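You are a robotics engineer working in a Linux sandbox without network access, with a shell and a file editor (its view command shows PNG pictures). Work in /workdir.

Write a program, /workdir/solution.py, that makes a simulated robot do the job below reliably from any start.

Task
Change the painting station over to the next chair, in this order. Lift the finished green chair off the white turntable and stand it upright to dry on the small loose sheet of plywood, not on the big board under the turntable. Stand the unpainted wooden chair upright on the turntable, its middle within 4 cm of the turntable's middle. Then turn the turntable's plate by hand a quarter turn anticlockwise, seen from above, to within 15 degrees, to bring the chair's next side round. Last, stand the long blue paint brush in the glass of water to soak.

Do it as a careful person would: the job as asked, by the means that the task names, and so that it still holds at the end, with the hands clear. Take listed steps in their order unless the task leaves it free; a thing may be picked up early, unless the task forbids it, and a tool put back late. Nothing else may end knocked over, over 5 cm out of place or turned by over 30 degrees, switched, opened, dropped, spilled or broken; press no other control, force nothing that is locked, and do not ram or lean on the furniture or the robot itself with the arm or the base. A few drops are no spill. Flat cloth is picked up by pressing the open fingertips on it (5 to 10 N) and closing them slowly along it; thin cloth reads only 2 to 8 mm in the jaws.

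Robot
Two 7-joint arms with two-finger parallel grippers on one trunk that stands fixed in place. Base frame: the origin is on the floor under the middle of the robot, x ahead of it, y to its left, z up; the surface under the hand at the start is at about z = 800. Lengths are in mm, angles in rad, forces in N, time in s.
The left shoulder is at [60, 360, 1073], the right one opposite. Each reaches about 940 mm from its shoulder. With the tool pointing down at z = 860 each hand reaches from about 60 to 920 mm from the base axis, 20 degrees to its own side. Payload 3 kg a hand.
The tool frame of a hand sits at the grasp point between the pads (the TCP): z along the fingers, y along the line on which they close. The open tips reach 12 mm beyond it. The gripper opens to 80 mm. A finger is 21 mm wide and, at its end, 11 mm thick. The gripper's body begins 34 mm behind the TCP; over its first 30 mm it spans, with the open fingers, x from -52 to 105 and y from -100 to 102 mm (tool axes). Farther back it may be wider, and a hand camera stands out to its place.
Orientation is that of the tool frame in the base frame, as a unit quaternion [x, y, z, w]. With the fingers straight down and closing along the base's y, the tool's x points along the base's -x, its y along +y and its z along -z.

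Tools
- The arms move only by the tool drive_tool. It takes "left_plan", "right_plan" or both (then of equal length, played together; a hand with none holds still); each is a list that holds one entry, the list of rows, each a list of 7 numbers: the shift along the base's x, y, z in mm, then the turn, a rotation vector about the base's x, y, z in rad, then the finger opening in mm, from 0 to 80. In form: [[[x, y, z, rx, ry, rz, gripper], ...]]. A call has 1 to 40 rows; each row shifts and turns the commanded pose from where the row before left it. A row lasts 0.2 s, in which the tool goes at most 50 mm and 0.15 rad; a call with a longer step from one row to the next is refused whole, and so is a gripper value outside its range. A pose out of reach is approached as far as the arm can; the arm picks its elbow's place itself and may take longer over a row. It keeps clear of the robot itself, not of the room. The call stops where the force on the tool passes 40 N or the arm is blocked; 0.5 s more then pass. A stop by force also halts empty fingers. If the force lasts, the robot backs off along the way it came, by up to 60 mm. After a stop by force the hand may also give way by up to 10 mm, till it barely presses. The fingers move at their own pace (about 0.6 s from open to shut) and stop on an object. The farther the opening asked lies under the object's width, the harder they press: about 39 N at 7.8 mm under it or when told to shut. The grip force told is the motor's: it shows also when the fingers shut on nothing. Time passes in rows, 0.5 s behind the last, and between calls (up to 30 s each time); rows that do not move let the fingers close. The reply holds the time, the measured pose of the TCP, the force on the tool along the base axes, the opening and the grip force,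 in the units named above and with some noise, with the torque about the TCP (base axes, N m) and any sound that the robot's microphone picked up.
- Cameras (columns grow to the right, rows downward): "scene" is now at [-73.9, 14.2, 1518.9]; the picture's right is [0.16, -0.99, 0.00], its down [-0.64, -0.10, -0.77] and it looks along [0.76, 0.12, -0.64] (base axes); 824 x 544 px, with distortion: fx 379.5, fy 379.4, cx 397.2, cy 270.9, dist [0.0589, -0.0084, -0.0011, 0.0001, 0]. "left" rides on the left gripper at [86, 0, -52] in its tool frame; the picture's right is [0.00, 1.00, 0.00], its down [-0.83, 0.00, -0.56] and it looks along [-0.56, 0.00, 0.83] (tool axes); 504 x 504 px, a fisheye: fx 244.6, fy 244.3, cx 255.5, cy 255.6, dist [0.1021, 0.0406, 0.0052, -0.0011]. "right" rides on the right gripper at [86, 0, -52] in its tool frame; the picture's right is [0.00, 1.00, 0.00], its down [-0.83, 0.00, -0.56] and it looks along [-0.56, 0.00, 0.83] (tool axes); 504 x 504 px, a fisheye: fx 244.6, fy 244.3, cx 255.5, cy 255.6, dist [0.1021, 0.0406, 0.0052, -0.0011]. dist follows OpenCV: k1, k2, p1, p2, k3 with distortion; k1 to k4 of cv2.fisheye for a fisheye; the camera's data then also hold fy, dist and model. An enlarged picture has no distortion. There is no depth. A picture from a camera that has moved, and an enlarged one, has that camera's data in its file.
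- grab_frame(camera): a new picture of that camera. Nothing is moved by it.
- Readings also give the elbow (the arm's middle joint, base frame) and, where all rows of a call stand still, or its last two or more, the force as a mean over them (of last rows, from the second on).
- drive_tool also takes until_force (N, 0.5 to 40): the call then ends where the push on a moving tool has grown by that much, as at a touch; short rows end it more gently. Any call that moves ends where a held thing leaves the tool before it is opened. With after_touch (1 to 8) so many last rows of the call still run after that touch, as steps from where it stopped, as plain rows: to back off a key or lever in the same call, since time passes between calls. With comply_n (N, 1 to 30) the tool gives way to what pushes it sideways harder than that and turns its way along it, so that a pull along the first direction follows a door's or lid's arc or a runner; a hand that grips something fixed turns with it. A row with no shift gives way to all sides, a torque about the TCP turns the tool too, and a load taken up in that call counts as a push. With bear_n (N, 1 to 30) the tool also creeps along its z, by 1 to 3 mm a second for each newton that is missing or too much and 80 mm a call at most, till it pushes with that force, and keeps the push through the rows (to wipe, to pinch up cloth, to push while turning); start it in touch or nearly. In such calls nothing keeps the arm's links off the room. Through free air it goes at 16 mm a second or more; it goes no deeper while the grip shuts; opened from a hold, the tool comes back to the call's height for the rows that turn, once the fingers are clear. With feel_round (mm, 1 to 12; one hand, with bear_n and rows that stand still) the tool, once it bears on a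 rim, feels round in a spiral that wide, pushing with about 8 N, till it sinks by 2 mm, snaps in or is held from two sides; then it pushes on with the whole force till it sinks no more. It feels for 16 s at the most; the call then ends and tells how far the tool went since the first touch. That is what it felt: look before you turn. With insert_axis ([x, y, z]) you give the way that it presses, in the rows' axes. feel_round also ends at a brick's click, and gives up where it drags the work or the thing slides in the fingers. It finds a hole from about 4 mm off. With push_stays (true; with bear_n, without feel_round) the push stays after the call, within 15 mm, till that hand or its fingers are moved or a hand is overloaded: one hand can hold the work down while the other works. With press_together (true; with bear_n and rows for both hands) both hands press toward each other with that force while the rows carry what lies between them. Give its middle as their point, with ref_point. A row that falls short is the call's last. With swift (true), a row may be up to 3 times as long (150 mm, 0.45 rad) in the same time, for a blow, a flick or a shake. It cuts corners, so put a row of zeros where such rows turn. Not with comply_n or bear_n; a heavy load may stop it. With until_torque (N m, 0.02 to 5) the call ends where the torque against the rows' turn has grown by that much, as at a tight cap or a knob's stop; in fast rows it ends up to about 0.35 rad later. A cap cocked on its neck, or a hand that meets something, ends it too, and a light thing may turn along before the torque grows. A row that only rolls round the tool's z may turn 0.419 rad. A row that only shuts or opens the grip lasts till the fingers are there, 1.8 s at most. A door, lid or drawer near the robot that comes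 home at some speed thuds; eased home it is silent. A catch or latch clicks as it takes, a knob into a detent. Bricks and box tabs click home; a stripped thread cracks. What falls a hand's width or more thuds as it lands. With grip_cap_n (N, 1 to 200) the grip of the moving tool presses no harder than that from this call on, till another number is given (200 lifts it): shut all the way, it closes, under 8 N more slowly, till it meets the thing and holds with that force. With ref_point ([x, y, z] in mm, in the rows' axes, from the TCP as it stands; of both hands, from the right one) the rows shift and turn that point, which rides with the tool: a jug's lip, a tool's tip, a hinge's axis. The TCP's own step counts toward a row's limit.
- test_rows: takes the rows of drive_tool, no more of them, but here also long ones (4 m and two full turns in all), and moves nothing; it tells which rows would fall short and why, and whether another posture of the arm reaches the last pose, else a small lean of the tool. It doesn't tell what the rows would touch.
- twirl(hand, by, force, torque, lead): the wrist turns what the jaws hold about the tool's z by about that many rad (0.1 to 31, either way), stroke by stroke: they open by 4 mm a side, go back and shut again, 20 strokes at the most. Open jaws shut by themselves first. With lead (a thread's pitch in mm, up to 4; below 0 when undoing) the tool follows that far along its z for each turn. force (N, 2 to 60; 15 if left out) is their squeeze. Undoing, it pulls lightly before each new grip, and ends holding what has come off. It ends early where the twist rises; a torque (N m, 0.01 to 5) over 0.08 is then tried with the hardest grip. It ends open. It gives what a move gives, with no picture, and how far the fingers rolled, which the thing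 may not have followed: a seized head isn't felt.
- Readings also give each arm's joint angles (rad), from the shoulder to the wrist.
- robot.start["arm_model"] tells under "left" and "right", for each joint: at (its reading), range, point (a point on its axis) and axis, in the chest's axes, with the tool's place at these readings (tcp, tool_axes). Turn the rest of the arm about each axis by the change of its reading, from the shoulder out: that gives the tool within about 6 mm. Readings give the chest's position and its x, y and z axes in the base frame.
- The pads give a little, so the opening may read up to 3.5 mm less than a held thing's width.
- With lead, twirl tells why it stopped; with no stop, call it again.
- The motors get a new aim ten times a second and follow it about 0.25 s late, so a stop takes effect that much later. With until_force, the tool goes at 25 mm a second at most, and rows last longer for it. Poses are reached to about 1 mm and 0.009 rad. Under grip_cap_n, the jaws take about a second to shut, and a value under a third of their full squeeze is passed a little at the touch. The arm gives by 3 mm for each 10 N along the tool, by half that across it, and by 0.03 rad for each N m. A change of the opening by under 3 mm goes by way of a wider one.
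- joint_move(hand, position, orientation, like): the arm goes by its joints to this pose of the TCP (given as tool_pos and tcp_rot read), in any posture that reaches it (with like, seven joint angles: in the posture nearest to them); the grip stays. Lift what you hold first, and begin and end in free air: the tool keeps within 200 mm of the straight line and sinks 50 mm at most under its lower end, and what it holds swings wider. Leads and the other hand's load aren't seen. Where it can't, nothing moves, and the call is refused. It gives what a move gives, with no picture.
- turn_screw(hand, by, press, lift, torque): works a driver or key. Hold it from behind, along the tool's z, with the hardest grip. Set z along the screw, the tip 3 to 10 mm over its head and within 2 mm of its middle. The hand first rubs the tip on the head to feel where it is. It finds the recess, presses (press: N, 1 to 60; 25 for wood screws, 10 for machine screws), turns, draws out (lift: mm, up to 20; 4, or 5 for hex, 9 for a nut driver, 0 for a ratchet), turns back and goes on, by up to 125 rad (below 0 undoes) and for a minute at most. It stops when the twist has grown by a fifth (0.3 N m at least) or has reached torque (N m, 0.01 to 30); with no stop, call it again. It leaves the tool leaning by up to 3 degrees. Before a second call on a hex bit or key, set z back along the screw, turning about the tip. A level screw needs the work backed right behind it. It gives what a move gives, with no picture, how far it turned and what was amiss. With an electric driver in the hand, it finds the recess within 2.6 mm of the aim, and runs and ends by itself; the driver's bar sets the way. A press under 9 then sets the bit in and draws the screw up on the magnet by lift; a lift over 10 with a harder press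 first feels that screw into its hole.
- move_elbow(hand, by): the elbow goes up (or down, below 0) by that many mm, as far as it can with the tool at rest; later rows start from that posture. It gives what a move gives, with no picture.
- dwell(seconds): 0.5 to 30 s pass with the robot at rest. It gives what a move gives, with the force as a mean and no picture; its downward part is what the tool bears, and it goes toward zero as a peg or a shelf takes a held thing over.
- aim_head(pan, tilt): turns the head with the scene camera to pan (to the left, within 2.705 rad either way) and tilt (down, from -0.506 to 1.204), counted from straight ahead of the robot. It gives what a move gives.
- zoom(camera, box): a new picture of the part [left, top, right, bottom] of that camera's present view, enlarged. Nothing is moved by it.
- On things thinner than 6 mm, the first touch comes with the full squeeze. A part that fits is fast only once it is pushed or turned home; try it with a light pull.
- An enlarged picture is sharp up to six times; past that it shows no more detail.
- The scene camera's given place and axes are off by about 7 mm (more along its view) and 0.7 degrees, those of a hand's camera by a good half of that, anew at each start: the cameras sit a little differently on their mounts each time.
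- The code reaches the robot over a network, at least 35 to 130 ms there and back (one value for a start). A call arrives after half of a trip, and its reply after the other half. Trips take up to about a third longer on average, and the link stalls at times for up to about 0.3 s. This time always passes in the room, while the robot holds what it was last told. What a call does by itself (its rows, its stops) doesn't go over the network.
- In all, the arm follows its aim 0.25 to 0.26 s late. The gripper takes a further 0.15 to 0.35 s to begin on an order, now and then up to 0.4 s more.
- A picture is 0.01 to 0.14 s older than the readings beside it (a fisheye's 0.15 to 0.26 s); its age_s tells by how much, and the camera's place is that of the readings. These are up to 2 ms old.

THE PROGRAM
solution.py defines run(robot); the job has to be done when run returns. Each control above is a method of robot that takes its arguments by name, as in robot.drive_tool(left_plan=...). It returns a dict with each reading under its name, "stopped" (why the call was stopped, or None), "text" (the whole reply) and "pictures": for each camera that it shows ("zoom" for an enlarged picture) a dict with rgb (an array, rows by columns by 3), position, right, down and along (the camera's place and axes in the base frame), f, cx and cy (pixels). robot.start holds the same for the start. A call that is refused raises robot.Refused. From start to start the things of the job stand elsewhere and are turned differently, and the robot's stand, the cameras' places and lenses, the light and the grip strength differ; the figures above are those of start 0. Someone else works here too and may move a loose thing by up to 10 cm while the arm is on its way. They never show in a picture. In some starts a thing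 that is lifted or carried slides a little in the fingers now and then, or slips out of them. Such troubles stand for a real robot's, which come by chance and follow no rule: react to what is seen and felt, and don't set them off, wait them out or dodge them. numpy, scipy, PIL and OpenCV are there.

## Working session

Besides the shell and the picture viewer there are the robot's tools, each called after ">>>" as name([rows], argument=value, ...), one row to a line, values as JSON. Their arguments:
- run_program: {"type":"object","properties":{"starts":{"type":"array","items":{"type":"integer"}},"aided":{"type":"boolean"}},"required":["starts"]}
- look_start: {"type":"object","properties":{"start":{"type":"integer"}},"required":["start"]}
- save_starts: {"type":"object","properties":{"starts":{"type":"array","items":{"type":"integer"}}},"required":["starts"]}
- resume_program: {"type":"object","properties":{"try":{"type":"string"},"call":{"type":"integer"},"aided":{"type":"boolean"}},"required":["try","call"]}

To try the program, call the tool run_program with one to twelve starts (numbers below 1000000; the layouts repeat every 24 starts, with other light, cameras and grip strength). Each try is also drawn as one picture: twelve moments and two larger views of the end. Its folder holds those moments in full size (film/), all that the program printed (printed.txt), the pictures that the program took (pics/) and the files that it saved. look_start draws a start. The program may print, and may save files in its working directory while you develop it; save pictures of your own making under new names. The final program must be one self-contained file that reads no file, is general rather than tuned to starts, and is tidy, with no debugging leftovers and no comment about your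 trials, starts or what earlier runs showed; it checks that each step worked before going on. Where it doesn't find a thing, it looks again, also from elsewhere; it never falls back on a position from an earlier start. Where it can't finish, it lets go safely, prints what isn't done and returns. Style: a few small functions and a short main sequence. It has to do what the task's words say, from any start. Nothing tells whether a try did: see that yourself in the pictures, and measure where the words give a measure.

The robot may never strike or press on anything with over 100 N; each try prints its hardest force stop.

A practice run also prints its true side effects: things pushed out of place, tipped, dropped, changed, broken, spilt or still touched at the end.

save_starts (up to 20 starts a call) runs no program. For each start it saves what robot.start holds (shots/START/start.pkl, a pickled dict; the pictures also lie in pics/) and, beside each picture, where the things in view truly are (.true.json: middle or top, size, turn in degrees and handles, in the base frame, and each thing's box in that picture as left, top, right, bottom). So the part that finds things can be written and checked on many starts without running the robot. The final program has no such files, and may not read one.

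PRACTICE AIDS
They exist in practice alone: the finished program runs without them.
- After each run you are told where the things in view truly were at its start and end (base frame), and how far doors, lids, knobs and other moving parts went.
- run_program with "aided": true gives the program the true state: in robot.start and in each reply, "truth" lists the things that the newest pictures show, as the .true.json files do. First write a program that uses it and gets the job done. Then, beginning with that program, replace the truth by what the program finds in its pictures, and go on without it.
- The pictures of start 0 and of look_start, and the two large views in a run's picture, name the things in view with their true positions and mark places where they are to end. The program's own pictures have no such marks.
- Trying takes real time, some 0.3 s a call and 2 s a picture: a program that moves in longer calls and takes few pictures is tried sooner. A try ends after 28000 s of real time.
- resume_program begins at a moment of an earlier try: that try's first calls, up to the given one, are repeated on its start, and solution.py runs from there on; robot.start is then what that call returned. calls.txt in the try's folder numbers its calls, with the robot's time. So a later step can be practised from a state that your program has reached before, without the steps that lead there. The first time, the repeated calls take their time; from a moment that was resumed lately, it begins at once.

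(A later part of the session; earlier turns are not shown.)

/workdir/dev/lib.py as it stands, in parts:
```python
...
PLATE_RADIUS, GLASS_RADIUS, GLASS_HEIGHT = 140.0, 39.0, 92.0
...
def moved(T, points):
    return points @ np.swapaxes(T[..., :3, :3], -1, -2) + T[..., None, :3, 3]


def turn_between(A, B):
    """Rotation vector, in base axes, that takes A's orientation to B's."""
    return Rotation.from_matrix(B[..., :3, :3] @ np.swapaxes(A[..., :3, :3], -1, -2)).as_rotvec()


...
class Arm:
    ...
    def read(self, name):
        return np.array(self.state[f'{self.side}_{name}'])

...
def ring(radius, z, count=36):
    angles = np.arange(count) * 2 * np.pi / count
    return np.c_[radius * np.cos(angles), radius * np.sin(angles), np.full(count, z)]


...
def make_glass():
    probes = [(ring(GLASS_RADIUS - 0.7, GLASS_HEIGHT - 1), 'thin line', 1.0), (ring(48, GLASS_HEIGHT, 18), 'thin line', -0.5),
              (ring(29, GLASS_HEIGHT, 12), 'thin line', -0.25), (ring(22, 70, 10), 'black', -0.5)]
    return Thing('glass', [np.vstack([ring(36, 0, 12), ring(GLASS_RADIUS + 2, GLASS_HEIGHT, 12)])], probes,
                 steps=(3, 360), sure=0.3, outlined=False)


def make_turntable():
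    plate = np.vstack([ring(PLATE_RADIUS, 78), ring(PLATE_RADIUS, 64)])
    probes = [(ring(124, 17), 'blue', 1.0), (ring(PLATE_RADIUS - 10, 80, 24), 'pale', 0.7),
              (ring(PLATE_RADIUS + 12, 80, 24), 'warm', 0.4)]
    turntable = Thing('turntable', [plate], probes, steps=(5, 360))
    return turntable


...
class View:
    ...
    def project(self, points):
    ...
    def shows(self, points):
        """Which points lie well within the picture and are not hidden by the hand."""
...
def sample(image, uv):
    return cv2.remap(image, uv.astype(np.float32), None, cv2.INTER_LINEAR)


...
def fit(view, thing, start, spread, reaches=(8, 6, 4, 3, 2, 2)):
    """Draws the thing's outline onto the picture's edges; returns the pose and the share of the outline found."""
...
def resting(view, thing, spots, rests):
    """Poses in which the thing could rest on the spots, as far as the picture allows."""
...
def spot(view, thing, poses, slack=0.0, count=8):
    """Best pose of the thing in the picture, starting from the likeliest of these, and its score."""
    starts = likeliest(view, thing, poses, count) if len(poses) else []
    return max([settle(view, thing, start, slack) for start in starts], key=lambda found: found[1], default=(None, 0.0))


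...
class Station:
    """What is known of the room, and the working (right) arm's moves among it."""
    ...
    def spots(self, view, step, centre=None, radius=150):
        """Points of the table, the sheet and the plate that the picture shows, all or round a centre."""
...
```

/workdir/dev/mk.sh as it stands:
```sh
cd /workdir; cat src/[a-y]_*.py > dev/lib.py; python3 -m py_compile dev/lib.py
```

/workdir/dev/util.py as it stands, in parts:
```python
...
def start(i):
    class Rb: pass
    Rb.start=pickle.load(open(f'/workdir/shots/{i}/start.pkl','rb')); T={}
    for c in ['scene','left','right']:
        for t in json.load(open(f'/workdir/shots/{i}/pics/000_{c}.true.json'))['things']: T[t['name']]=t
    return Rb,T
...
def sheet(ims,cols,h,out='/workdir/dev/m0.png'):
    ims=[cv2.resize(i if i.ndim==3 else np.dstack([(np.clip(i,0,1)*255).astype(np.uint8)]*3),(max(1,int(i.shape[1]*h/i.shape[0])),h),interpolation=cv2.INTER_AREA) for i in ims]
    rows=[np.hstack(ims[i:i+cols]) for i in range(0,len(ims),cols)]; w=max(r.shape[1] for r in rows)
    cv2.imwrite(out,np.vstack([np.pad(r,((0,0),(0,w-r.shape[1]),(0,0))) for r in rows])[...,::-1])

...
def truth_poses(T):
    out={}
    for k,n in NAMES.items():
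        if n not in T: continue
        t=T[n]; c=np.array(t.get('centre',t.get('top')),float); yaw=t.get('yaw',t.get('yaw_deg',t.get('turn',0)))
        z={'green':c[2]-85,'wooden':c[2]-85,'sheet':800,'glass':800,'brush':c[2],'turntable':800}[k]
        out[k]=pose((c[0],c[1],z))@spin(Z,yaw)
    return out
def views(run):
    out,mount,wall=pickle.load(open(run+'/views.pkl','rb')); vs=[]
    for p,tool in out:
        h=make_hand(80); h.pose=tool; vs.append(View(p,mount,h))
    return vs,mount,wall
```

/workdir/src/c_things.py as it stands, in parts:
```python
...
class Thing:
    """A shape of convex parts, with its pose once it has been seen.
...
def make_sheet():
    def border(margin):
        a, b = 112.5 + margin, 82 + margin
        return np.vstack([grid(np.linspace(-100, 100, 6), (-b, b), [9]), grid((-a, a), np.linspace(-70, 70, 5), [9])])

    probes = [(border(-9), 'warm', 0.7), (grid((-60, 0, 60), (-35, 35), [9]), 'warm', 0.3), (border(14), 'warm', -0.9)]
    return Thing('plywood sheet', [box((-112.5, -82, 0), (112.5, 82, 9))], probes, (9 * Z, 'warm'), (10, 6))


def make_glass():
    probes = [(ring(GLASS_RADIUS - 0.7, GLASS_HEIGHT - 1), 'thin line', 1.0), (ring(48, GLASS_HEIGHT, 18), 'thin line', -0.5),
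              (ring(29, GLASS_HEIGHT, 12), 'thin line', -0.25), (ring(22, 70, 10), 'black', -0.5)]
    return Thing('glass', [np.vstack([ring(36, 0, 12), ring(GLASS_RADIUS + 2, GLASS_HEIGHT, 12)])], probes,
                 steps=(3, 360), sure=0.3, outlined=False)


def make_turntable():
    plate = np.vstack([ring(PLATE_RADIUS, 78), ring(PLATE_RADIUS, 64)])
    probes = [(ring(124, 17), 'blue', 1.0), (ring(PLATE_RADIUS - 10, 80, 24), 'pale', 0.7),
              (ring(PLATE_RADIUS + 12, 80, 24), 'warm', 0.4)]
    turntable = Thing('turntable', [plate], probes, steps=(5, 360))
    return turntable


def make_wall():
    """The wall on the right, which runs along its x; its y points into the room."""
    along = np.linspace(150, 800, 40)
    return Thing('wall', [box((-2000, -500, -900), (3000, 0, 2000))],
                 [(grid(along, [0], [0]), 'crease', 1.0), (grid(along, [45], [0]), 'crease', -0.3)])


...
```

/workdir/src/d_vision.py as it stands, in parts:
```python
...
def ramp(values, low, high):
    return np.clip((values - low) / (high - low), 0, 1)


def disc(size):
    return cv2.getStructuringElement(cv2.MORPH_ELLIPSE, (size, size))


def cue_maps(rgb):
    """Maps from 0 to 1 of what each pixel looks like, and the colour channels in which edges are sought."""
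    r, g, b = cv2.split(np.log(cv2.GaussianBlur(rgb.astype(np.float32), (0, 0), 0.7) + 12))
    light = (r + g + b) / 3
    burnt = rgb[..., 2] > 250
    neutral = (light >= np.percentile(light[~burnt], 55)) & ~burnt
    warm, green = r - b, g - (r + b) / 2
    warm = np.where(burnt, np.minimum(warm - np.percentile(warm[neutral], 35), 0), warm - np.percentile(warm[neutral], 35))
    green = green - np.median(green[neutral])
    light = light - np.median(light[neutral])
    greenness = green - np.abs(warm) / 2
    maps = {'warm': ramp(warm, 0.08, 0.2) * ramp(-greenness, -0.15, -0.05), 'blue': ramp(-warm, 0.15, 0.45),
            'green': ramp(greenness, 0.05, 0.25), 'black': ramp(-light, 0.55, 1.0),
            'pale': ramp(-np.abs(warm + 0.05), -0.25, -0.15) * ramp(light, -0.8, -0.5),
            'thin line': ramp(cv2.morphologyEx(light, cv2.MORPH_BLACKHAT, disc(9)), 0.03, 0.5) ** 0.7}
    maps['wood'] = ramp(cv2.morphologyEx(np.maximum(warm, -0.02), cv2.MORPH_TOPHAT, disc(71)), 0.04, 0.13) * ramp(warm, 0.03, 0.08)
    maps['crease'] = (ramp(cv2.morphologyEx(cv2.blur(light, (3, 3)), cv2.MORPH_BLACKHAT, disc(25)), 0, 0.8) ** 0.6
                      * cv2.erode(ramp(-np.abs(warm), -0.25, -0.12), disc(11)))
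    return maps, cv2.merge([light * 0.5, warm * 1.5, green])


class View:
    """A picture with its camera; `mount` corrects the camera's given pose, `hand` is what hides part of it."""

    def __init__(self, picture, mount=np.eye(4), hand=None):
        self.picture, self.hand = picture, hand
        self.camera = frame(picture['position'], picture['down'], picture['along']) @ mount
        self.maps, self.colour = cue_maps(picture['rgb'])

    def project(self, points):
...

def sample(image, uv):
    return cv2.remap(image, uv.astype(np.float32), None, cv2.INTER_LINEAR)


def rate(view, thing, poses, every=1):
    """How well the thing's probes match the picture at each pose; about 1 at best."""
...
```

View /workdir/dev/m0.png

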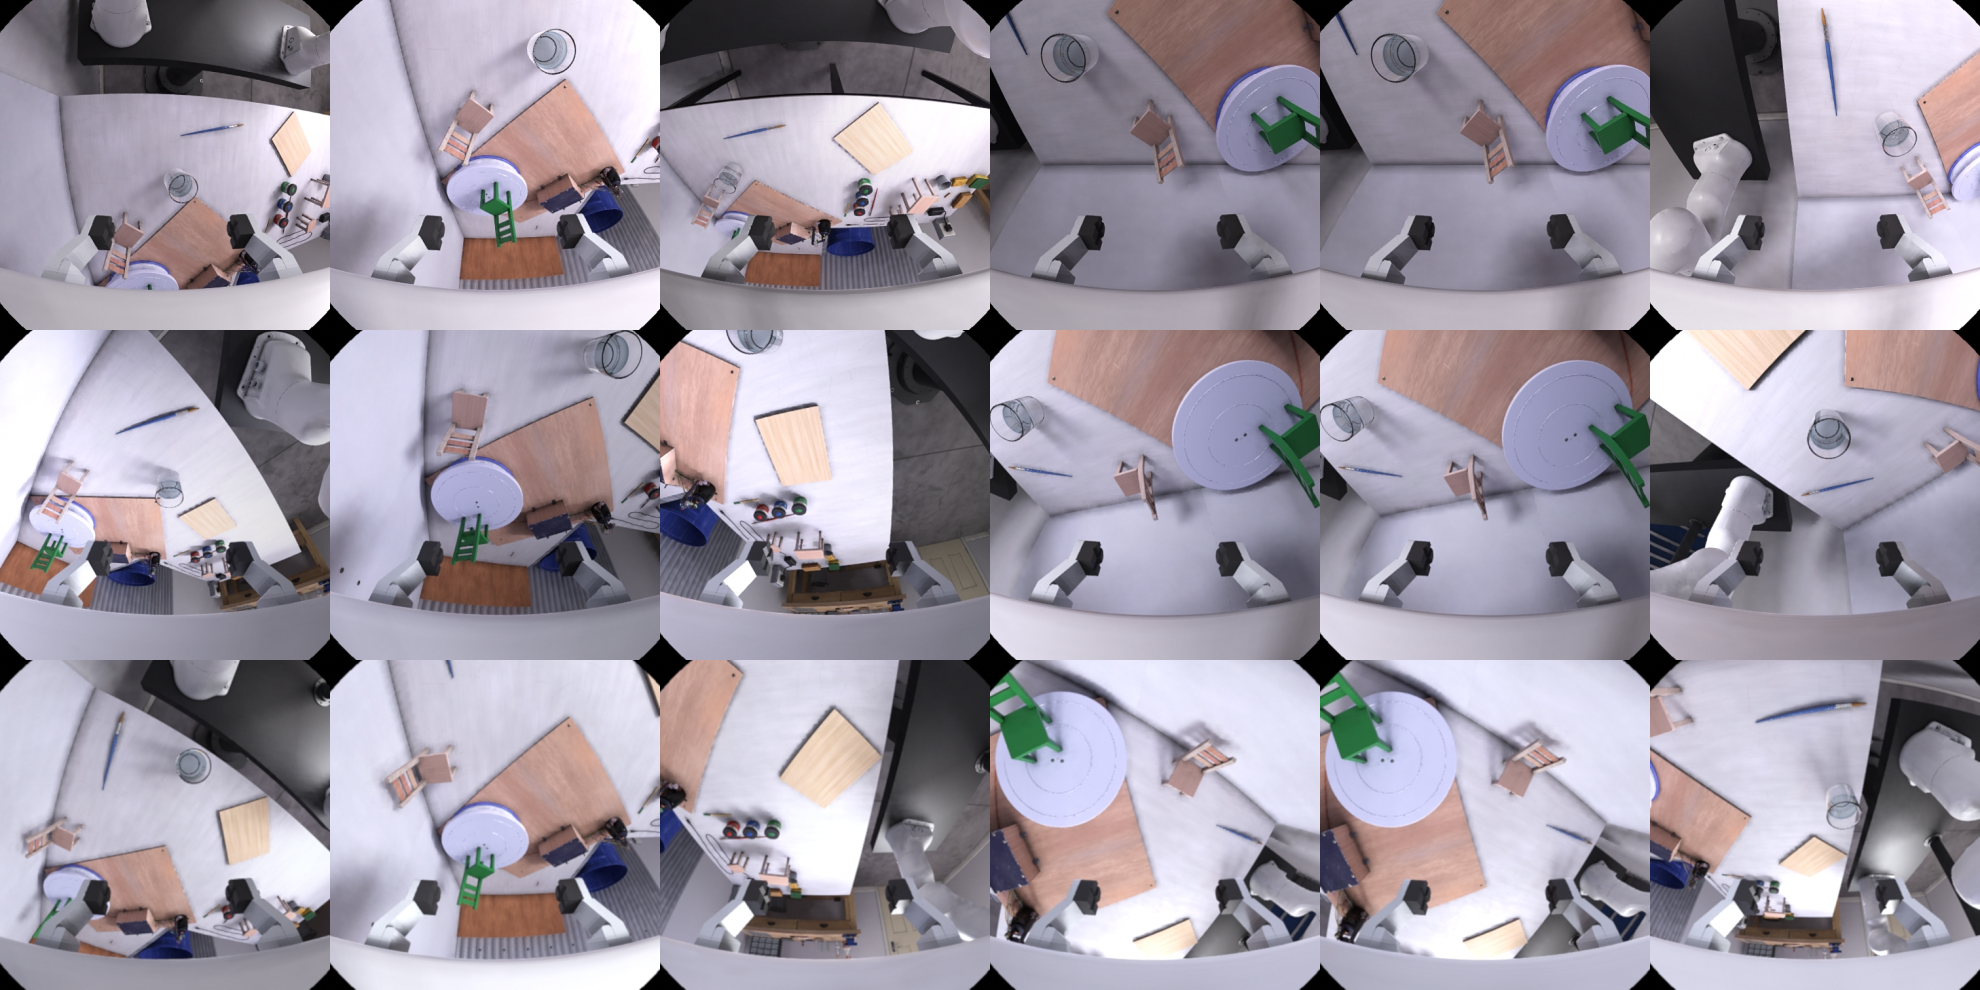

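```bash
cd /workdir/dev; cat > t5.py <<'EOF'
from util import *
import sys
names=sys.argv[1].split(',')
for i in [0,2,6,10,14,23]:
    Rb,T=start(i); TP=truth_poses(T)
    vs,mount,wall=views(f'../runs/007_start{i}')
    s=Station(Rb); s.wall.pose=wall
    s.turntable.pose=TP['turntable']
    for n in names:
        th=getattr(s,n); row=[]
        for k in [0,1,2,3,5]:
            v=vs[k]; t0=time.time()
            sp=s.spots(v,th.steps[0])
            if n in('turntable','sheet','glass','brush'): sp[:,2]=800
            at,sc=spot(v,th,resting(v,th,sp,th.rests[:1]))
            vis=v.shows(moved(TP[n],th.corners)).mean()
            if at is None: row.append(f'v{vis:.1f} none'); continue
            d=at[:3,3]-TP[n][:3,3]; a=np.degrees(turn_between(TP[n],at)[2])
            if n=='sheet': a=(a+90)%180-90
            if th.steps[1]==360: a=0
            row.append(f'v{vis:.1f} s{sc:.2f} d{np.hypot(*d[:2]):5.1f} a{a:4.0f} t{time.time()-t0:.1f}')
        print(i,n,' | '.join(row))
EOF
sh mk.sh; python3 t5.py green,wooden
```

```text
0 green v0.0 s0.18 d599.6 a-145 t0.9 | v1.0 s0.93 d  2.7 a  -0 t1.2 | v0.0 s0.19 d679.5 a -37 t0.9 | v0.6 s0.63 d  1.1 a   1 t1.2 | v0.0 none
0 wooden v0.6 s0.72 d  6.4 a  -1 t2.4 | v1.0 s0.82 d  4.2 a  -1 t2.3 | v1.0 s0.83 d 10.9 a  -1 t2.3 | v1.0 s0.91 d  3.7 a  -1 t1.5 | v1.0 s0.88 d  2.7 a  -1 t1.4
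2 green v0.0 s0.12 d533.1 a  33 t0.8 | v1.0 s0.82 d  2.2 a   0 t1.7 | v0.0 s0.18 d683.1 a  41 t1.1 | v0.8 s0.79 d  3.7 a  -1 t1.1 | v0.0 s0.18 d654.5 a  38 t0.9
2 wooden v1.0 s0.86 d  2.2 a  -1 t2.3 | v1.0 s0.84 d  2.6 a  -1 t2.1 | v0.0 s0.51 d951.2 a -96 t1.9 | v1.0 s0.75 d  3.4 a   1 t1.7 | v0.4 s0.57 d 21.0 a-180 t2.4
6 green v0.0 s0.16 d658.4 a 119 t1.0 | v1.0 s0.79 d  4.9 a  -3 t1.3 | v0.0 s0.20 d743.9 a 104 t0.8 | v0.6 s0.63 d 94.7 a 106 t1.2 | v1.0 s0.74 d  3.4 a   1 t1.3
6 wooden v0.3 s0.69 d 10.1 a -80 t1.9 | v1.0 s0.89 d  5.2 a  -1 t1.9 | v1.0 s0.91 d 17.7 a  -1 t2.1 | v1.0 s0.79 d  2.0 a  -1 t1.6 | v0.6 s0.89 d  4.6 a  -0 t2.2
10 green v1.0 s0.80 d  6.5 a   1 t1.4 | v1.0 s0.78 d  3.7 a  -1 t1.4 | v0.0 s0.32 d1196.9 a-139 t0.9 | v0.9 s0.73 d  2.3 a   2 t1.3 | v0.0 none
10 wooden v1.0 s0.82 d  1.7 a  -1 t2.4 | v1.0 s0.83 d  1.6 a  -1 t2.4 | v0.0 s0.47 d1006.8 a 145 t2.2 | v1.0 s0.84 d  3.0 a  -1 t1.6 | v0.6 s0.79 d  1.3 a   0 t1.2
14 green v0.2 s0.72 d 12.6 a-179 t0.9 | v1.0 s0.84 d  2.6 a   2 t1.1 | v0.1 s0.24 d255.1 a -91 t0.8 | v0.9 s0.76 d  3.0 a  -2 t1.0 | v1.0 s0.86 d  3.3 a  -3 t1.2
14 wooden v0.9 s0.75 d  2.9 a   1 t2.0 | v1.0 s0.79 d  1.6 a   0 t1.9 | v1.0 s0.89 d  5.9 a   1 t1.9 | v1.0 s0.86 d  2.5 a   1 t1.3 | v0.7 s0.81 d  5.1 a   1 t2.2
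23 green v0.1 s0.25 d199.2 a-109 t1.0 | v1.0 s0.75 d  0.7 a  -1 t1.3 | v0.0 s0.15 d734.5 a -44 t0.8 | v0.5 s0.66 d  4.1 a   1 t1.0 | v0.0 s0.18 d686.1 a -65 t0.8
23 wooden v1.0 s0.87 d  0.4 a  -1 t2.2 | v1.0 s0.86 d  2.6 a  -1 t2.1 | v0.0 s0.44 d1061.2 a 113 t1.4 | v1.0 s0.82 d  1.3 a  -1 t1.5 | v0.2 s0.40 d545.5 a  44 t2.1
```

```bash
cd /workdir/dev; sleep 5; for n in turntable sheet glass brush; do python3 t5.py $n; done
```

```text
0 turntable v0.2 s0.57 d805.2 a   0 t1.1 | v1.0 s0.90 d  3.4 a   0 t0.9 | v0.4 s0.89 d673.1 a   0 t1.0 | v0.8 s0.87 d  3.0 a   0 t0.7 | v0.4 s0.45 d366.8 a   0 t0.9
2 turntable v0.4 s0.93 d667.7 a   0 t0.9 | v1.0 s0.82 d  2.1 a   0 t0.9 | v0.0 s0.49 d1087.2 a   0 t0.9 | v1.0 s0.81 d  3.4 a   0 t1.1 | v0.0 s0.54 d647.9 a   0 t1.1
6 turntable v0.3 s0.57 d643.1 a   0 t1.1 | v1.0 s0.77 d  2.8 a   0 t0.8 | v0.4 s0.91 d678.9 a   0 t1.2 | v1.0 s0.85 d  3.1 a   0 t0.9 | v0.6 s0.83 d  3.0 a   0 t1.1
10 turntable v0.8 s0.80 d  4.2 a   0 t1.5 | v1.0 s0.88 d  2.7 a   0 t1.2 | v0.0 s0.84 d667.8 a   0 t1.1 | v1.0 s0.78 d  1.9 a   0 t0.7 | v0.0 s0.45 d405.2 a   0 t1.0
14 turntable v0.4 s0.52 d675.5 a   0 t1.1 | v1.0 s0.65 d659.0 a   0 t1.0 | v0.6 s0.88 d685.8 a   0 t0.9 | v1.0 s0.79 d  4.1 a   0 t0.7 | v0.5 s0.47 d196.3 a   0 t0.9
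23 turntable v0.4 s0.58 d573.1 a   0 t1.0 | v1.0 s0.73 d  7.2 a   0 t0.7 | v0.0 s0.53 d771.9 a   0 t1.1 | v1.0 s0.79 d  3.5 a   0 t1.1 | v0.0 s0.54 d646.7 a   0 t1.1
0 sheet v1.0 s0.92 d  6.8 a  -0 t1.2 | v0.0 s0.54 d933.3 a -90 t1.3 | v1.0 s0.95 d  4.0 a  -0 t1.0 | v0.0 s0.51 d611.5 a  90 t0.6 | v0.0 s0.69 d555.9 a  90 t0.6
2 sheet v1.0 s0.97 d  4.9 a  -0 t0.8 | v0.0 s0.56 d835.4 a  19 t0.7 | v1.0 s0.85 d  4.3 a   0 t0.5 | v0.5 s0.58 d456.2 a  19 t0.6 | v1.0 s0.89 d  2.6 a  -0 t0.7
6 sheet v1.0 s0.96 d  5.0 a   1 t0.8 | v0.0 s0.52 d889.3 a  36 t1.0 | v1.0 s0.99 d  4.1 a   0 t1.1 | v0.0 s0.51 d558.6 a  34 t0.7 | v0.2 s0.48 d503.3 a  34 t0.9
10 sheet v1.0 s0.94 d  5.3 a   0 t1.2 | v0.2 s0.56 d689.4 a  52 t1.0 | v1.0 s1.00 d  1.3 a   0 t0.6 | v0.0 s0.52 d323.3 a  49 t0.5 | v0.2 s0.35 d327.2 a  47 t0.5
14 sheet v1.0 s1.00 d  4.0 a   0 t0.9 | v0.2 s0.52 d691.2 a -35 t0.7 | v1.0 s1.00 d  0.4 a   0 t0.8 | v0.0 s0.51 d382.7 a -38 t0.5 | v0.5 s0.81 d  6.1 a   0 t0.6
23 sheet v1.0 s1.00 d  2.4 a  -0 t0.7 | v0.0 s0.54 d788.8 a  86 t0.6 | v1.0 s1.00 d  2.4 a  -0 t0.5 | v0.6 s0.60 d394.3 a  85 t0.6 | v1.0 s0.94 d  1.5 a   0 t0.8
0 glass v1.0 s0.65 d  2.9 a   0 t1.7 | v1.0 s0.78 d  2.3 a   0 t1.1 | v1.0 s0.44 d  4.8 a   0 t1.3 | v1.0 s0.82 d  2.1 a   0 t1.0 | v1.0 s0.74 d  1.9 a   0 t1.1
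2 glass v1.0 s0.64 d  1.6 a   0 t1.3 | v0.0 s0.20 d652.0 a   0 t1.0 | v0.0 s0.33 d810.0 a   0 t1.2 | v0.4 s0.24 d110.1 a   0 t1.0 | v1.0 s0.53 d  1.9 a   0 t1.3
6 glass v1.0 s0.40 d  3.1 a   0 t1.2 | v0.5 s0.21 d542.9 a   0 t1.0 | v1.0 s0.30 d786.9 a   0 t1.2 | v1.0 s0.56 d  2.9 a   0 t0.8 | v1.0 s0.37 d  1.8 a   0 t0.9
10 glass v1.0 s0.58 d  1.8 a   0 t1.2 | v0.6 s0.92 d  1.7 a   0 t1.1 | v0.5 s0.31 d516.0 a   0 t1.6 | v0.9 s0.78 d  3.8 a   0 t1.4 | v1.0 s0.87 d  2.5 a   0 t1.7
14 glass v1.0 s0.44 d  1.6 a   0 t1.5 | v0.0 s0.35 d637.1 a   0 t1.1 | v1.0 s0.55 d  2.2 a   0 t1.5 | v0.0 s0.16 d464.7 a   0 t1.1 | v1.0 s0.39 d  1.8 a   0 t1.2
23 glass v1.0 s0.46 d  1.9 a   0 t1.5 | v0.0 s0.35 d893.1 a   0 t1.5 | v0.0 s0.30 d752.0 a   0 t1.6 | v0.0 s0.21 d106.5 a   0 t1.4 | v1.0 s0.49 d  0.8 a   0 t1.4Traceback (most recent call last):
  File "/workdir/dev/t5.py", line 15, in <module>
    at,sc=spot(v,th,resting(v,th,sp,th.rests[:1]))
                    ~~~~~~~^^^^^^^^^^^^^^^^^^^^^^
  File "/workdir/dev/lib.py", line 509, in resting
    centres = centres[sample(view.maps[cue], view.project(centres[:, None]))[:, 0] > 0.15] if len(centres) else centres
                      ~~~~~~^^^^^^^^^^^^^^^^^^^^^^^^^^^^^^^^^^^^^^^^^^^^^^^^
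  File "/workdir/dev/lib.py", line 418, in sample
    return cv2.remap(image, uv.astype(np.float32), None, cv2.INTER_LINEAR)
           ~~~~~~~~~^^^^^^^^^^^^^^^^^^^^^^^^^^^^^^^^^^^^^^^^^^^^^^^^^^^^^^
cv2.error: OpenCV(4.12.0) /io/opencv/modules/imgproc/src/imgwarp.cpp:1713: error: (-215:Assertion failed) dst.cols < SHRT_MAX && dst.rows < SHRT_MAX && src.cols < SHRT_MAX && src.rows < SHRT_MAX in function 'remap'
```

```bash
cd /workdir/dev; cat > t6.py <<'EOF'
from util import *
ims=[]
def crop(v,p,r,im=None):
    im=v.picture['rgb'] if im is None else im
    u=v.project(p[None])[0]; px=r*245/np.linalg.norm(p-v.camera[:3,3])
    return cv2.resize(cv2.getRectSubPix(im,(int(2*px),int(2*px)),tuple(map(float,u))),(240,240),interpolation=cv2.INTER_CUBIC)
for i,k in [(0,0),(0,2),(6,0),(6,2),(6,5),(14,0),(14,5),(23,0)]:
    Rb,T=start(i); TP=truth_poses(T); v=views(f'../runs/007_start{i}')[0][k]
    ims.append((crop(v,TP['glass'][:3,3]+60*Z,90),crop(v,TP['glass'][:3,3]+60*Z,90,v.maps['thin line'])))
im2=[]
for i,k in [(0,1),(2,1),(6,1),(10,1),(14,1),(23,1),(2,3),(14,3)]:
    Rb,T=start(i); TP=truth_poses(T); v=views(f'../runs/007_start{i}')[0][k]; p=TP['turntable'][:3,3]+60*Z
    im2.append((crop(v,p,200),crop(v,p,200,v.maps['blue']),crop(v,p,200,v.maps['pale'])))
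sheet([a for a,b in ims]+[b for a,b in ims]+[a[0] for a in im2]+[a[1] for a in im2]+[a[2] for a in im2],8,240)
EOF
python3 t6.py
```

```text
(no output)
```

View /workdir/dev/m0.png

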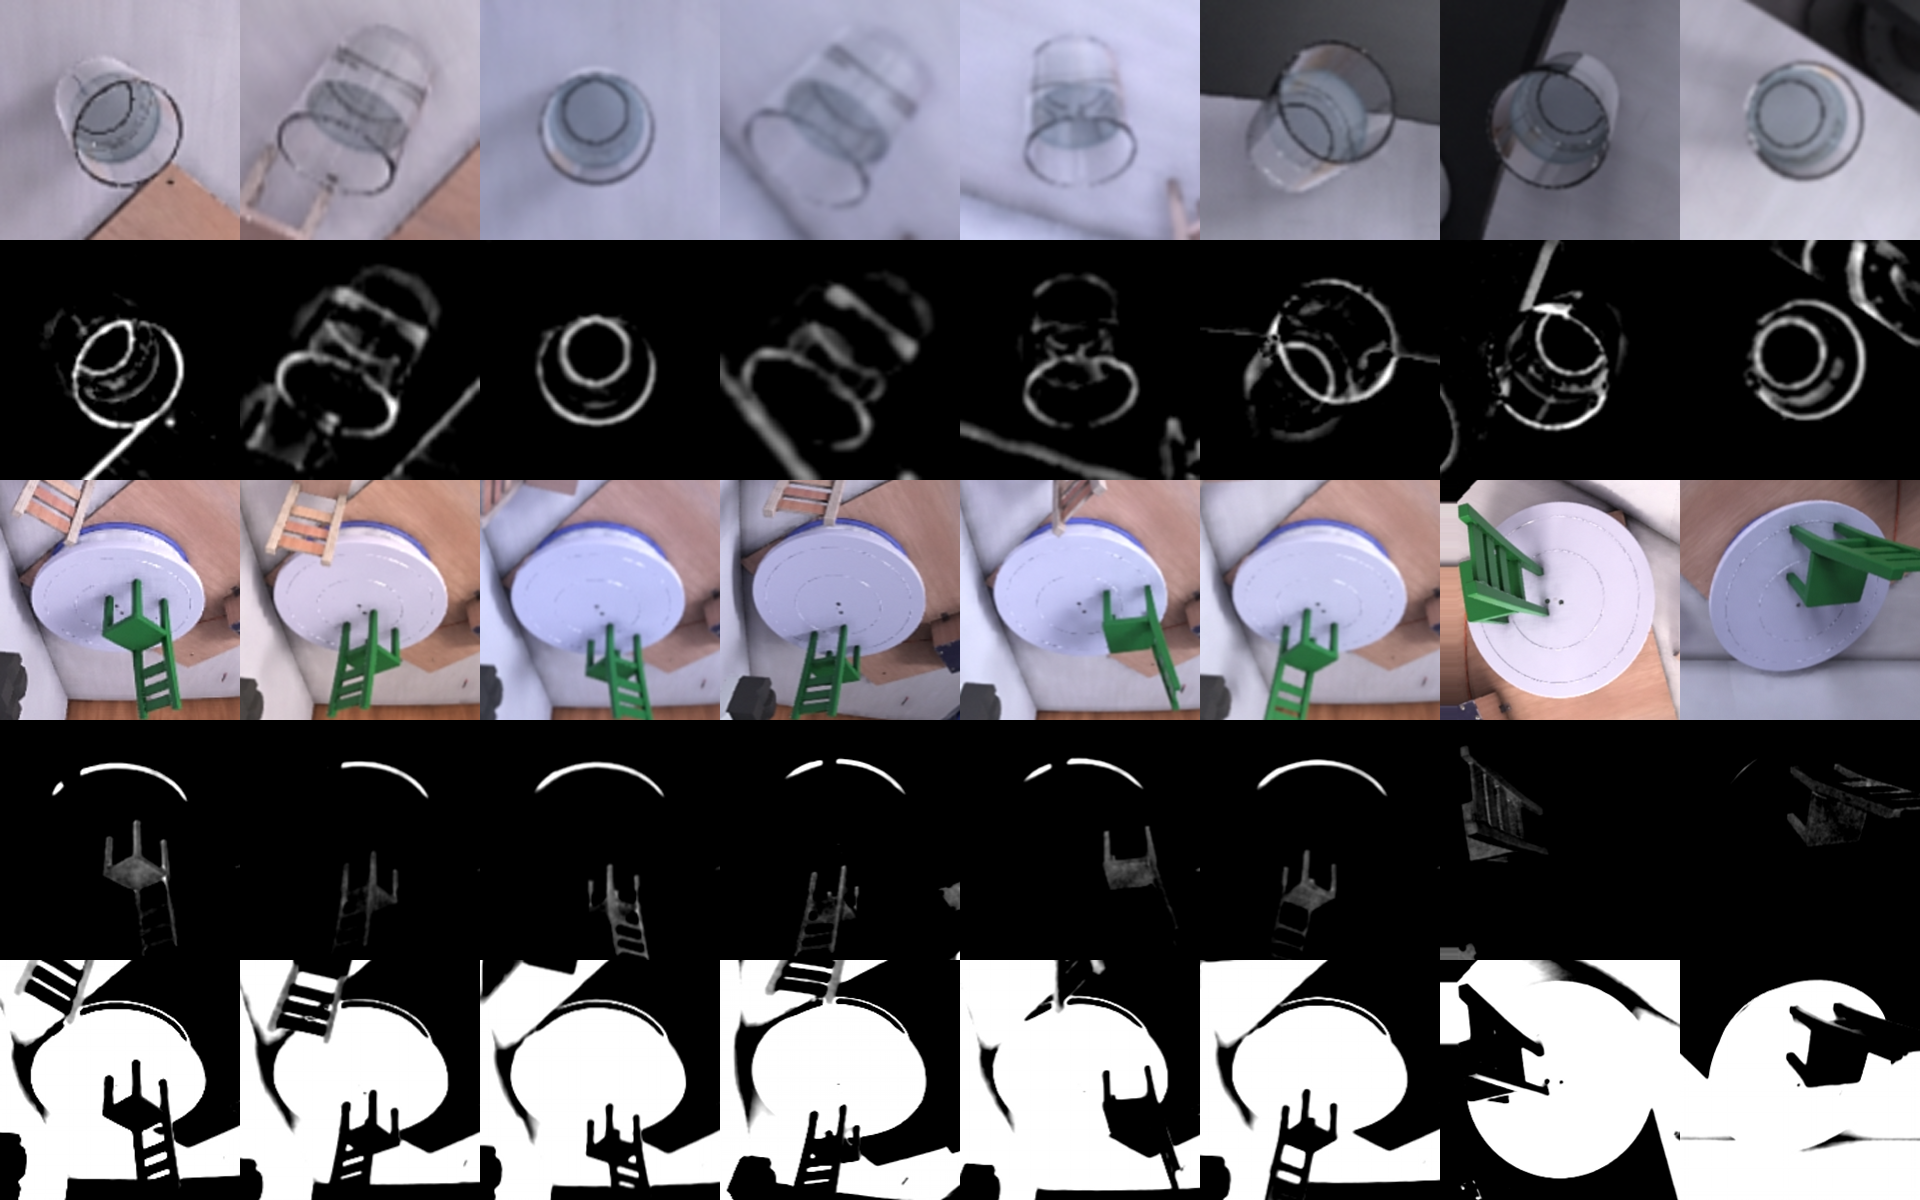

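```bash
cd /workdir/dev; cat > t7.py <<'EOF'
from util import *
D=[]
for i in [0,2,6,10,14,23]:
    Rb,T=start(i); TP=truth_poses(T); vs=views(f'../runs/007_start{i}')[0]
    D+=[(i,k,vs[k],TP) for k in (0,1,2,3,5)]
R=np.arange(110,150,3);Zs=np.arange(10,45,3); acc=np.zeros((len(R),len(Zs)))
for i,k,v,TP in D:
    if k!=1: continue
    at,_=fit(v,make_turntable(),TP['turntable'],(10,10,0,0,0,0))
    for a,r in enumerate(R):
        for b,z in enumerate(Zs): acc[a,b]+=sample(v.maps['blue'],v.project(moved(at,ring(r,z,72))[None])).mean()/6
print(Zs);print(np.c_[R,acc*100].round().astype(int))
for i,k,v,TP in D:
    if v.shows(moved(TP['glass'],make_glass().corners)).mean()<1: continue
    r,g,b=cv2.split(np.log(cv2.GaussianBlur(v.picture['rgb'].astype(np.float32),(0,0),.7)+12))
    f=lambda m,P: np.median(sample(m,v.project(moved(TP['glass'],P)[None])))
    o=ring(75,30)
    print(i,k,'g-r',np.array([sample(g-r,v.project(moved(TP['glass'],ring(27,z))[None])).mean()-f(g-r,o) for z in range(30,90,8)]).round(3)*100,'b-g %.3f'%(f(b-g,ring(20,58))-f(b-g,o)),'light %.2f'%(f(g,ring(20,58))-f(g,o)),'out %.3f'%(f(g-r,o)-np.median((g-r)[v.maps['pale']>.9])))
EOF
python3 t7.py
```

```text
[10 13 16 19 22 25 28 31 34 37 40 43]
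[[110   4   1   1   1   1   1   1   1   1   2   2   2]
 [113  15   7   2   1   1   1   1   1   2   2   2   2]
 [116  25  20  12   5   2   1   1   2   2   2   2   2]
 [119  25  27  25  19  10   4   2   2   2   2   2   2]
 [122  11  20  26  27  24  16   9   4   3   2   2   2]
 [125   1   4  12  21  25  25  21  14   8   4   3   2]
 [128   1   1   2   5  13  20  23  22  18  12   7   5]
 [131   1   1   1   1   3   8  14  19  20  18  14  10]
 [134   1   1   1   1   1   2   5  10  15  18  18  15]
 [137   1   1   1   1   2   2   2   4   7  11  15  16]
 [140   1   1   1   1   2   2   2   2   3   5   8  12]
 [143   1   1   1   2   2   2   2   2   2   3   4   6]
 [146   1   1   1   2   2   2   2   2   2   2   2   3]
 [149   1   1   1   2   2   2   2   2   2   2   2   2]]
0 0 g-r [4.  4.2 4.3 4.7 5.5 5.3 3.9 2.9] b-g 0.009 light -0.31 out -0.008
0 1 g-r [4.5 4.7 4.8 5.  5.6 6.2 4.9 3.8] b-g 0.018 light -0.30 out -0.007
0 2 g-r [1.7 1.8 2.  2.7 3.3 2.1 1.  0.7] b-g 0.002 light -0.30 out -0.007
0 3 g-r [3.1 3.4 3.4 3.8 4.9 6.8 4.5 2.9] b-g 0.009 light -0.34 out -0.006
0 5 g-r [2.9 3.1 3.5 3.6 4.1 3.3 2.1 1.8] b-g 0.004 light -0.31 out -0.006
2 0 g-r [4.6 4.7 4.9 5.2 5.4 5.7 6.  6.3] b-g 0.015 light -0.26 out -0.007
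2 5 g-r [2.9 3.5 3.9 3.8 4.  5.2 4.  2.2] b-g 0.011 light -0.20 out -0.003
6 0 g-r [6.  6.  6.  6.  5.9 6.  6.1 5.9] b-g 0.015 light -0.36 out -0.004
6 2 g-r [1.7 2.2 2.5 3.  3.9 3.4 1.8 1.2] b-g 0.008 light -0.28 out 0.000
6 3 g-r [1.7 2.3 3.  3.6 4.  3.9 2.5 2.2] b-g 0.008 light -0.27 out -0.003
6 5 g-r [2.2 2.5 3.3 3.9 4.1 2.8 2.  1.6] b-g 0.010 light -0.36 out -0.000
10 0 g-r [3.5 3.9 4.7 4.8 5.1 3.8 2.7 2.1] b-g 0.045 light -0.34 out -0.002
10 5 g-r [4.1 4.3 4.9 5.5 6.3 6.2 4.3 3.3] b-g 0.024 light -0.45 out 0.002
14 0 g-r [2.1 2.8 3.1 3.3 4.1 5.2 3.4 1.9] b-g 0.015 light -0.11 out -0.006
14 2 g-r [2.2 2.6 3.5 3.7 4.4 3.  2.2 1.9] b-g 0.010 light -0.21 out -0.005
14 5 g-r [3.4 3.5 3.5 4.1 5.  5.7 4.2 2.8] b-g 0.020 light -0.14 out -0.004
23 0 g-r [5.1 5.1 5.1 5.2 5.4 5.7 5.8 5.4] b-g 0.018 light -0.21 out -0.006
23 5 g-r [3.  3.6 4.2 4.2 4.9 4.  3.1 2.5] b-g 0.011 light -0.12 out -0.004
```

```bash
cd /workdir; python3 - <<'EOF'
import re
p='src/d_vision.py'; s=open(p).read()
old=s[s.index("def cue_maps"):s.index("class View")]
new='''def cue_maps(rgb):
    """Maps from 0 to 1 of what each pixel looks like, and the colour channels in which edges are sought."""
    r, g, b = cv2.split(np.log(cv2.GaussianBlur(rgb.astype(np.float32), (0, 0), 0.7) + 12))
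    light, burnt = (r + g + b) / 3, rgb[..., 2] > 250
    neutral = (light >= np.percentile(light[~burnt], 55)) & ~burnt
    warm = r - b - np.percentile((r - b)[neutral], 35)
    warm[burnt] = np.minimum(warm[burnt], 0)
    light, green = [channel - np.median(channel[neutral]) for channel in (light, g - (r + b) / 2)]
    grey = neutral & (np.abs(warm) < 0.08)
    teal, sky = [cv2.blur(channel - np.median(channel[grey]), (3, 3)) for channel in (g - r, b - g)]
    greenness = green - np.abs(warm) / 2
    maps = {'warm': ramp(warm, 0.08, 0.2) * ramp(-greenness, -0.15, -0.05),
            'wood': ramp(cv2.morphologyEx(np.maximum(warm, -0.02), cv2.MORPH_TOPHAT, disc(71)), 0.04, 0.13) * ramp(warm, 0.03, 0.08),
            'blue': ramp(-warm, 0.15, 0.45) * ramp(-greenness, -0.1, 0),
            'green': ramp(greenness, 0.05, 0.25),
            'black': ramp(-light, 0.55, 1.0),
            'pale': ramp(-np.abs(warm + 0.05), -0.25, -0.15) * ramp(light, -0.8, -0.5),
            'water': ramp(teal, 0.015, 0.04) * ramp(-teal, -0.2, -0.14) * ramp(-np.abs(sky - 0.02), -0.1, -0.06),
            'thin line': ramp(cv2.morphologyEx(light, cv2.MORPH_BLACKHAT, disc(9)), 0.03, 0.35) ** 0.7,
            'crease': ramp(cv2.morphologyEx(cv2.blur(light, (3, 3)), cv2.MORPH_BLACKHAT, disc(25)), 0, 0.8) ** 0.6
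            * cv2.erode(ramp(-np.abs(warm), -0.25, -0.12), disc(11))}
    return maps, cv2.merge([light * 0.5, warm * 1.5, green])


'''
s=s.replace(old,new)
s=s.replace('''def sample(image, uv):
    return cv2.remap(image, uv.astype(np.float32), None, cv2.INTER_LINEAR)
''','''def sample(image, uv):
    """The image's values at rows of pixel places."""
    return np.concatenate([cv2.remap(image, rows.astype(np.float32), None, cv2.INTER_LINEAR)
                           for rows in np.array_split(uv, len(uv) // 30000 + 1)])
''')
open(p,'w').write(s)
p='src/c_things.py'; s=open(p).read()
old=s[s.index("def make_glass"):s.index("def make_wall")]
new='''def make_glass():
    probes = [(ring(GLASS_RADIUS - 0.7, GLASS_HEIGHT - 1), 'thin line', 0.9), (ring(48, GLASS_HEIGHT, 18), 'thin line', -0.4),
              (ring(29, GLASS_HEIGHT, 12), 'thin line', -0.2), (ring(24, 66, 10), 'water', 0.5), (ring(62, 66, 14), 'water', -0.5)]
    return Thing('glass', [np.vstack([ring(36, 0, 12), ring(GLASS_RADIUS + 2, GLASS_HEIGHT, 12)])], probes,
                 steps=(3, 360), sure=0.55, outlined=False)


def make_turntable():
    probes = [(ring(120, 16), 'blue', 0.8), (ring(70, 80, 12), 'blue', -1.5), (ring(70, 80, 12), 'pale', 0.2),
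              (ring(PLATE_RADIUS - 10, 80, 24), 'pale', 0.5), (ring(PLATE_RADIUS + 12, 80, 24), 'warm', 0.5)]
    return Thing('turntable', [np.vstack([ring(PLATE_RADIUS, 78), ring(PLATE_RADIUS, 64)])], probes, steps=(5, 360), sure=0.68)


'''
s=s.replace(old,new)
s=s.replace("""(border(14), 'warm', -0.9)]""","""(border(14), 'warm', -1.3)]""")
open(p,'w').write(s)
EOF
sh dev/mk.sh; cd dev; (python3 t5.py turntable; python3 t5.py sheet) > /tmp/a.txt & (python3 t5.py glass; python3 t5.py brush) > /tmp/b.txt; wait; cat /tmp/a.txt /tmp/b.txt
```

```text
0 turntable v0.2 s0.64 d776.6 a   0 t1.4 | v1.0 s0.79 d  4.1 a   0 t1.0 | v0.4 s0.53 d644.2 a   0 t1.1 | v0.8 s0.81 d  3.4 a   0 t1.0 | v0.4 s0.47 d454.8 a   0 t0.9
2 turntable v0.4 s0.54 d389.2 a   0 t0.8 | v1.0 s0.84 d  2.2 a   0 t1.3 | v0.0 s0.56 d781.5 a   0 t0.8 | v1.0 s0.83 d  3.4 a   0 t0.9 | v0.0 s0.60 d996.4 a   0 t0.8
6 turntable v0.3 s0.52 d771.8 a   0 t1.2 | v1.0 s0.74 d  3.7 a   0 t1.3 | v0.4 s0.51 d638.6 a   0 t1.6 | v1.0 s0.81 d  3.5 a   0 t0.6 | v0.6 s0.81 d  3.4 a   0 t1.4
10 turntable v0.8 s0.80 d  4.5 a   0 t0.8 | v1.0 s0.90 d  2.9 a   0 t1.1 | v0.0 s0.55 d1085.9 a   0 t1.3 | v1.0 s0.81 d  1.9 a   0 t0.6 | v0.0 s0.48 d401.2 a   0 t1.0
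14 turntable v0.4 s0.47 d523.8 a   0 t0.9 | v1.0 s0.82 d  3.2 a   0 t1.3 | v0.6 s0.68 d  4.5 a   0 t1.2 | v1.0 s0.78 d  4.1 a   0 t0.9 | v0.5 s0.47 d442.6 a   0 t0.7
23 turntable v0.4 s0.52 d348.4 a   0 t1.1 | v1.0 s0.76 d  8.4 a   0 t0.8 | v0.0 s0.54 d1079.9 a   0 t1.2 | v1.0 s0.77 d  3.4 a   0 t0.9 | v0.0 s0.56 d965.9 a   0 t1.1
0 sheet v1.0 s0.92 d  6.8 a  -0 t0.6 | v0.0 s0.52 d933.3 a -90 t0.6 | v1.0 s0.95 d  4.0 a  -0 t0.8 | v0.0 s0.44 d611.5 a  90 t0.5 | v0.0 s0.65 d555.9 a  90 t0.6
2 sheet v1.0 s0.97 d  4.9 a  -0 t1.1 | v0.0 s0.52 d836.3 a  21 t0.8 | v1.0 s0.85 d  4.3 a   0 t0.7 | v0.5 s0.48 d426.3 a -71 t0.8 | v1.0 s0.89 d  2.8 a  -0 t0.8
6 sheet v1.0 s0.95 d  3.9 a   0 t0.5 | v0.0 s0.49 d925.0 a  32 t0.6 | v1.0 s0.99 d  4.1 a   0 t0.6 | v0.0 s0.44 d558.6 a  34 t0.5 | v0.2 s0.43 d868.8 a  67 t0.6
10 sheet v1.0 s0.93 d  5.3 a   0 t0.7 | v0.2 s0.54 d689.4 a  52 t0.8 | v1.0 s1.00 d  1.3 a   0 t0.6 | v0.0 s0.41 d373.3 a  49 t0.5 | v0.2 s0.31 d327.2 a  47 t0.5
14 sheet v1.0 s1.00 d  4.0 a   0 t0.7 | v0.2 s0.49 d691.2 a -35 t0.6 | v1.0 s1.00 d  0.4 a   0 t0.9 | v0.0 s0.43 d382.7 a -38 t0.5 | v0.5 s0.81 d  6.1 a   0 t0.6
23 sheet v1.0 s1.00 d  2.4 a  -0 t0.8 | v0.0 s0.51 d788.7 a  85 t0.7 | v1.0 s1.00 d  2.4 a  -0 t0.4 | v0.6 s0.52 d394.3 a  85 t0.5 | v1.0 s0.94 d  1.5 a   0 t0.6
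0 glass v1.0 s1.17 d  2.9 a   0 t1.9 | v1.0 s1.19 d  2.4 a   0 t1.4 | v1.0 s0.67 d  4.1 a   0 t2.2 | v1.0 s1.30 d  1.9 a   0 t2.0 | v1.0 s1.15 d  1.8 a   0 t2.0
2 glass v1.0 s1.15 d  1.7 a   0 t2.5 | v0.0 s0.46 d718.7 a   0 t2.1 | v0.0 s0.41 d358.9 a   0 t2.1 | v0.4 s0.41 d653.1 a   0 t2.1 | v1.0 s1.01 d  2.3 a   0 t1.8
6 glass v1.0 s0.96 d  3.1 a   0 t1.8 | v0.5 s0.43 d761.7 a   0 t1.9 | v1.0 s0.58 d  7.2 a   0 t1.5 | v1.0 s1.01 d  3.1 a   0 t1.8 | v1.0 s0.89 d  1.8 a   0 t2.1
10 glass v1.0 s1.12 d  1.8 a   0 t2.0 | v0.6 s1.36 d  1.7 a   0 t2.3 | v0.5 s0.66 d  2.2 a   0 t1.7 | v0.9 s1.24 d  3.7 a   0 t1.2 | v1.0 s1.35 d  2.4 a   0 t1.5
14 glass v1.0 s0.86 d  1.4 a   0 t1.9 | v0.0 s0.55 d637.3 a   0 t1.7 | v1.0 s1.02 d  1.9 a   0 t2.1 | v0.0 s0.37 d621.8 a   0 t1.4 | v1.0 s0.94 d  1.7 a   0 t2.3
23 glass v1.0 s1.04 d  1.9 a   0 t1.8 | v0.0 s0.43 d898.2 a   0 t1.1 | v0.0 s0.37 d559.7 a   0 t1.3 | v0.0 s0.41 d657.5 a   0 t1.4 | v1.0 s0.99 d  0.5 a   0 t1.7
0 brush v1.0 s0.90 d  1.6 a   0 t1.4 | v0.0 s0.68 d729.2 a 131 t2.3 | v1.0 s0.86 d  1.6 a  -0 t3.7 | v0.2 s0.64 d534.2 a 124 t0.8 | v1.0 s0.97 d  2.1 a  -0 t0.7
2 brush v1.0 s0.94 d  5.2 a  -0 t2.6 | v0.0 s0.61 d484.3 a  93 t2.7 | v0.0 s0.48 d886.5 a-150 t1.1 | v1.0 s0.63 d  6.9 a   0 t0.8 | v1.0 s0.92 d  5.5 a   1 t2.5
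6 brush v1.0 s0.70 d  6.2 a  -0 t0.8 | v0.0 s0.64 d549.6 a -99 t2.8 | v1.0 s0.76 d  8.7 a   1 t3.5 | v0.0 s0.58 d529.1 a-157 t0.6 | v1.0 s0.87 d  6.8 a   1 t0.8
10 brush v1.0 s0.92 d  3.5 a  -1 t2.5 | v0.0 s0.61 d843.1 a  82 t1.4 | v0.0 s0.52 d802.2 a 114 t2.3 | v1.0 s0.82 d  4.5 a  -0 t0.7 | v1.0 s0.90 d  6.4 a   0 t0.9
14 brush v1.0 s0.72 d  1.4 a   1 t1.2 | v0.4 s0.64 d599.2 a-123 t3.4 | v1.0 s0.90 d  3.0 a  -0 t4.4 | v0.0 s0.24 d411.3 a-131 t0.5 | v1.0 s0.99 d  2.7 a   1 t0.7
23 brush v1.0 s0.84 d  2.3 a  -0 t1.7 | v0.2 s0.61 d456.2 a -69 t3.0 | v0.0 s0.49 d890.2 a  77 t1.0 | v1.0 s0.64 d  3.4 a  -0 t0.8 | v1.0 s0.97 d  0.7 a  -0 t2.4
```

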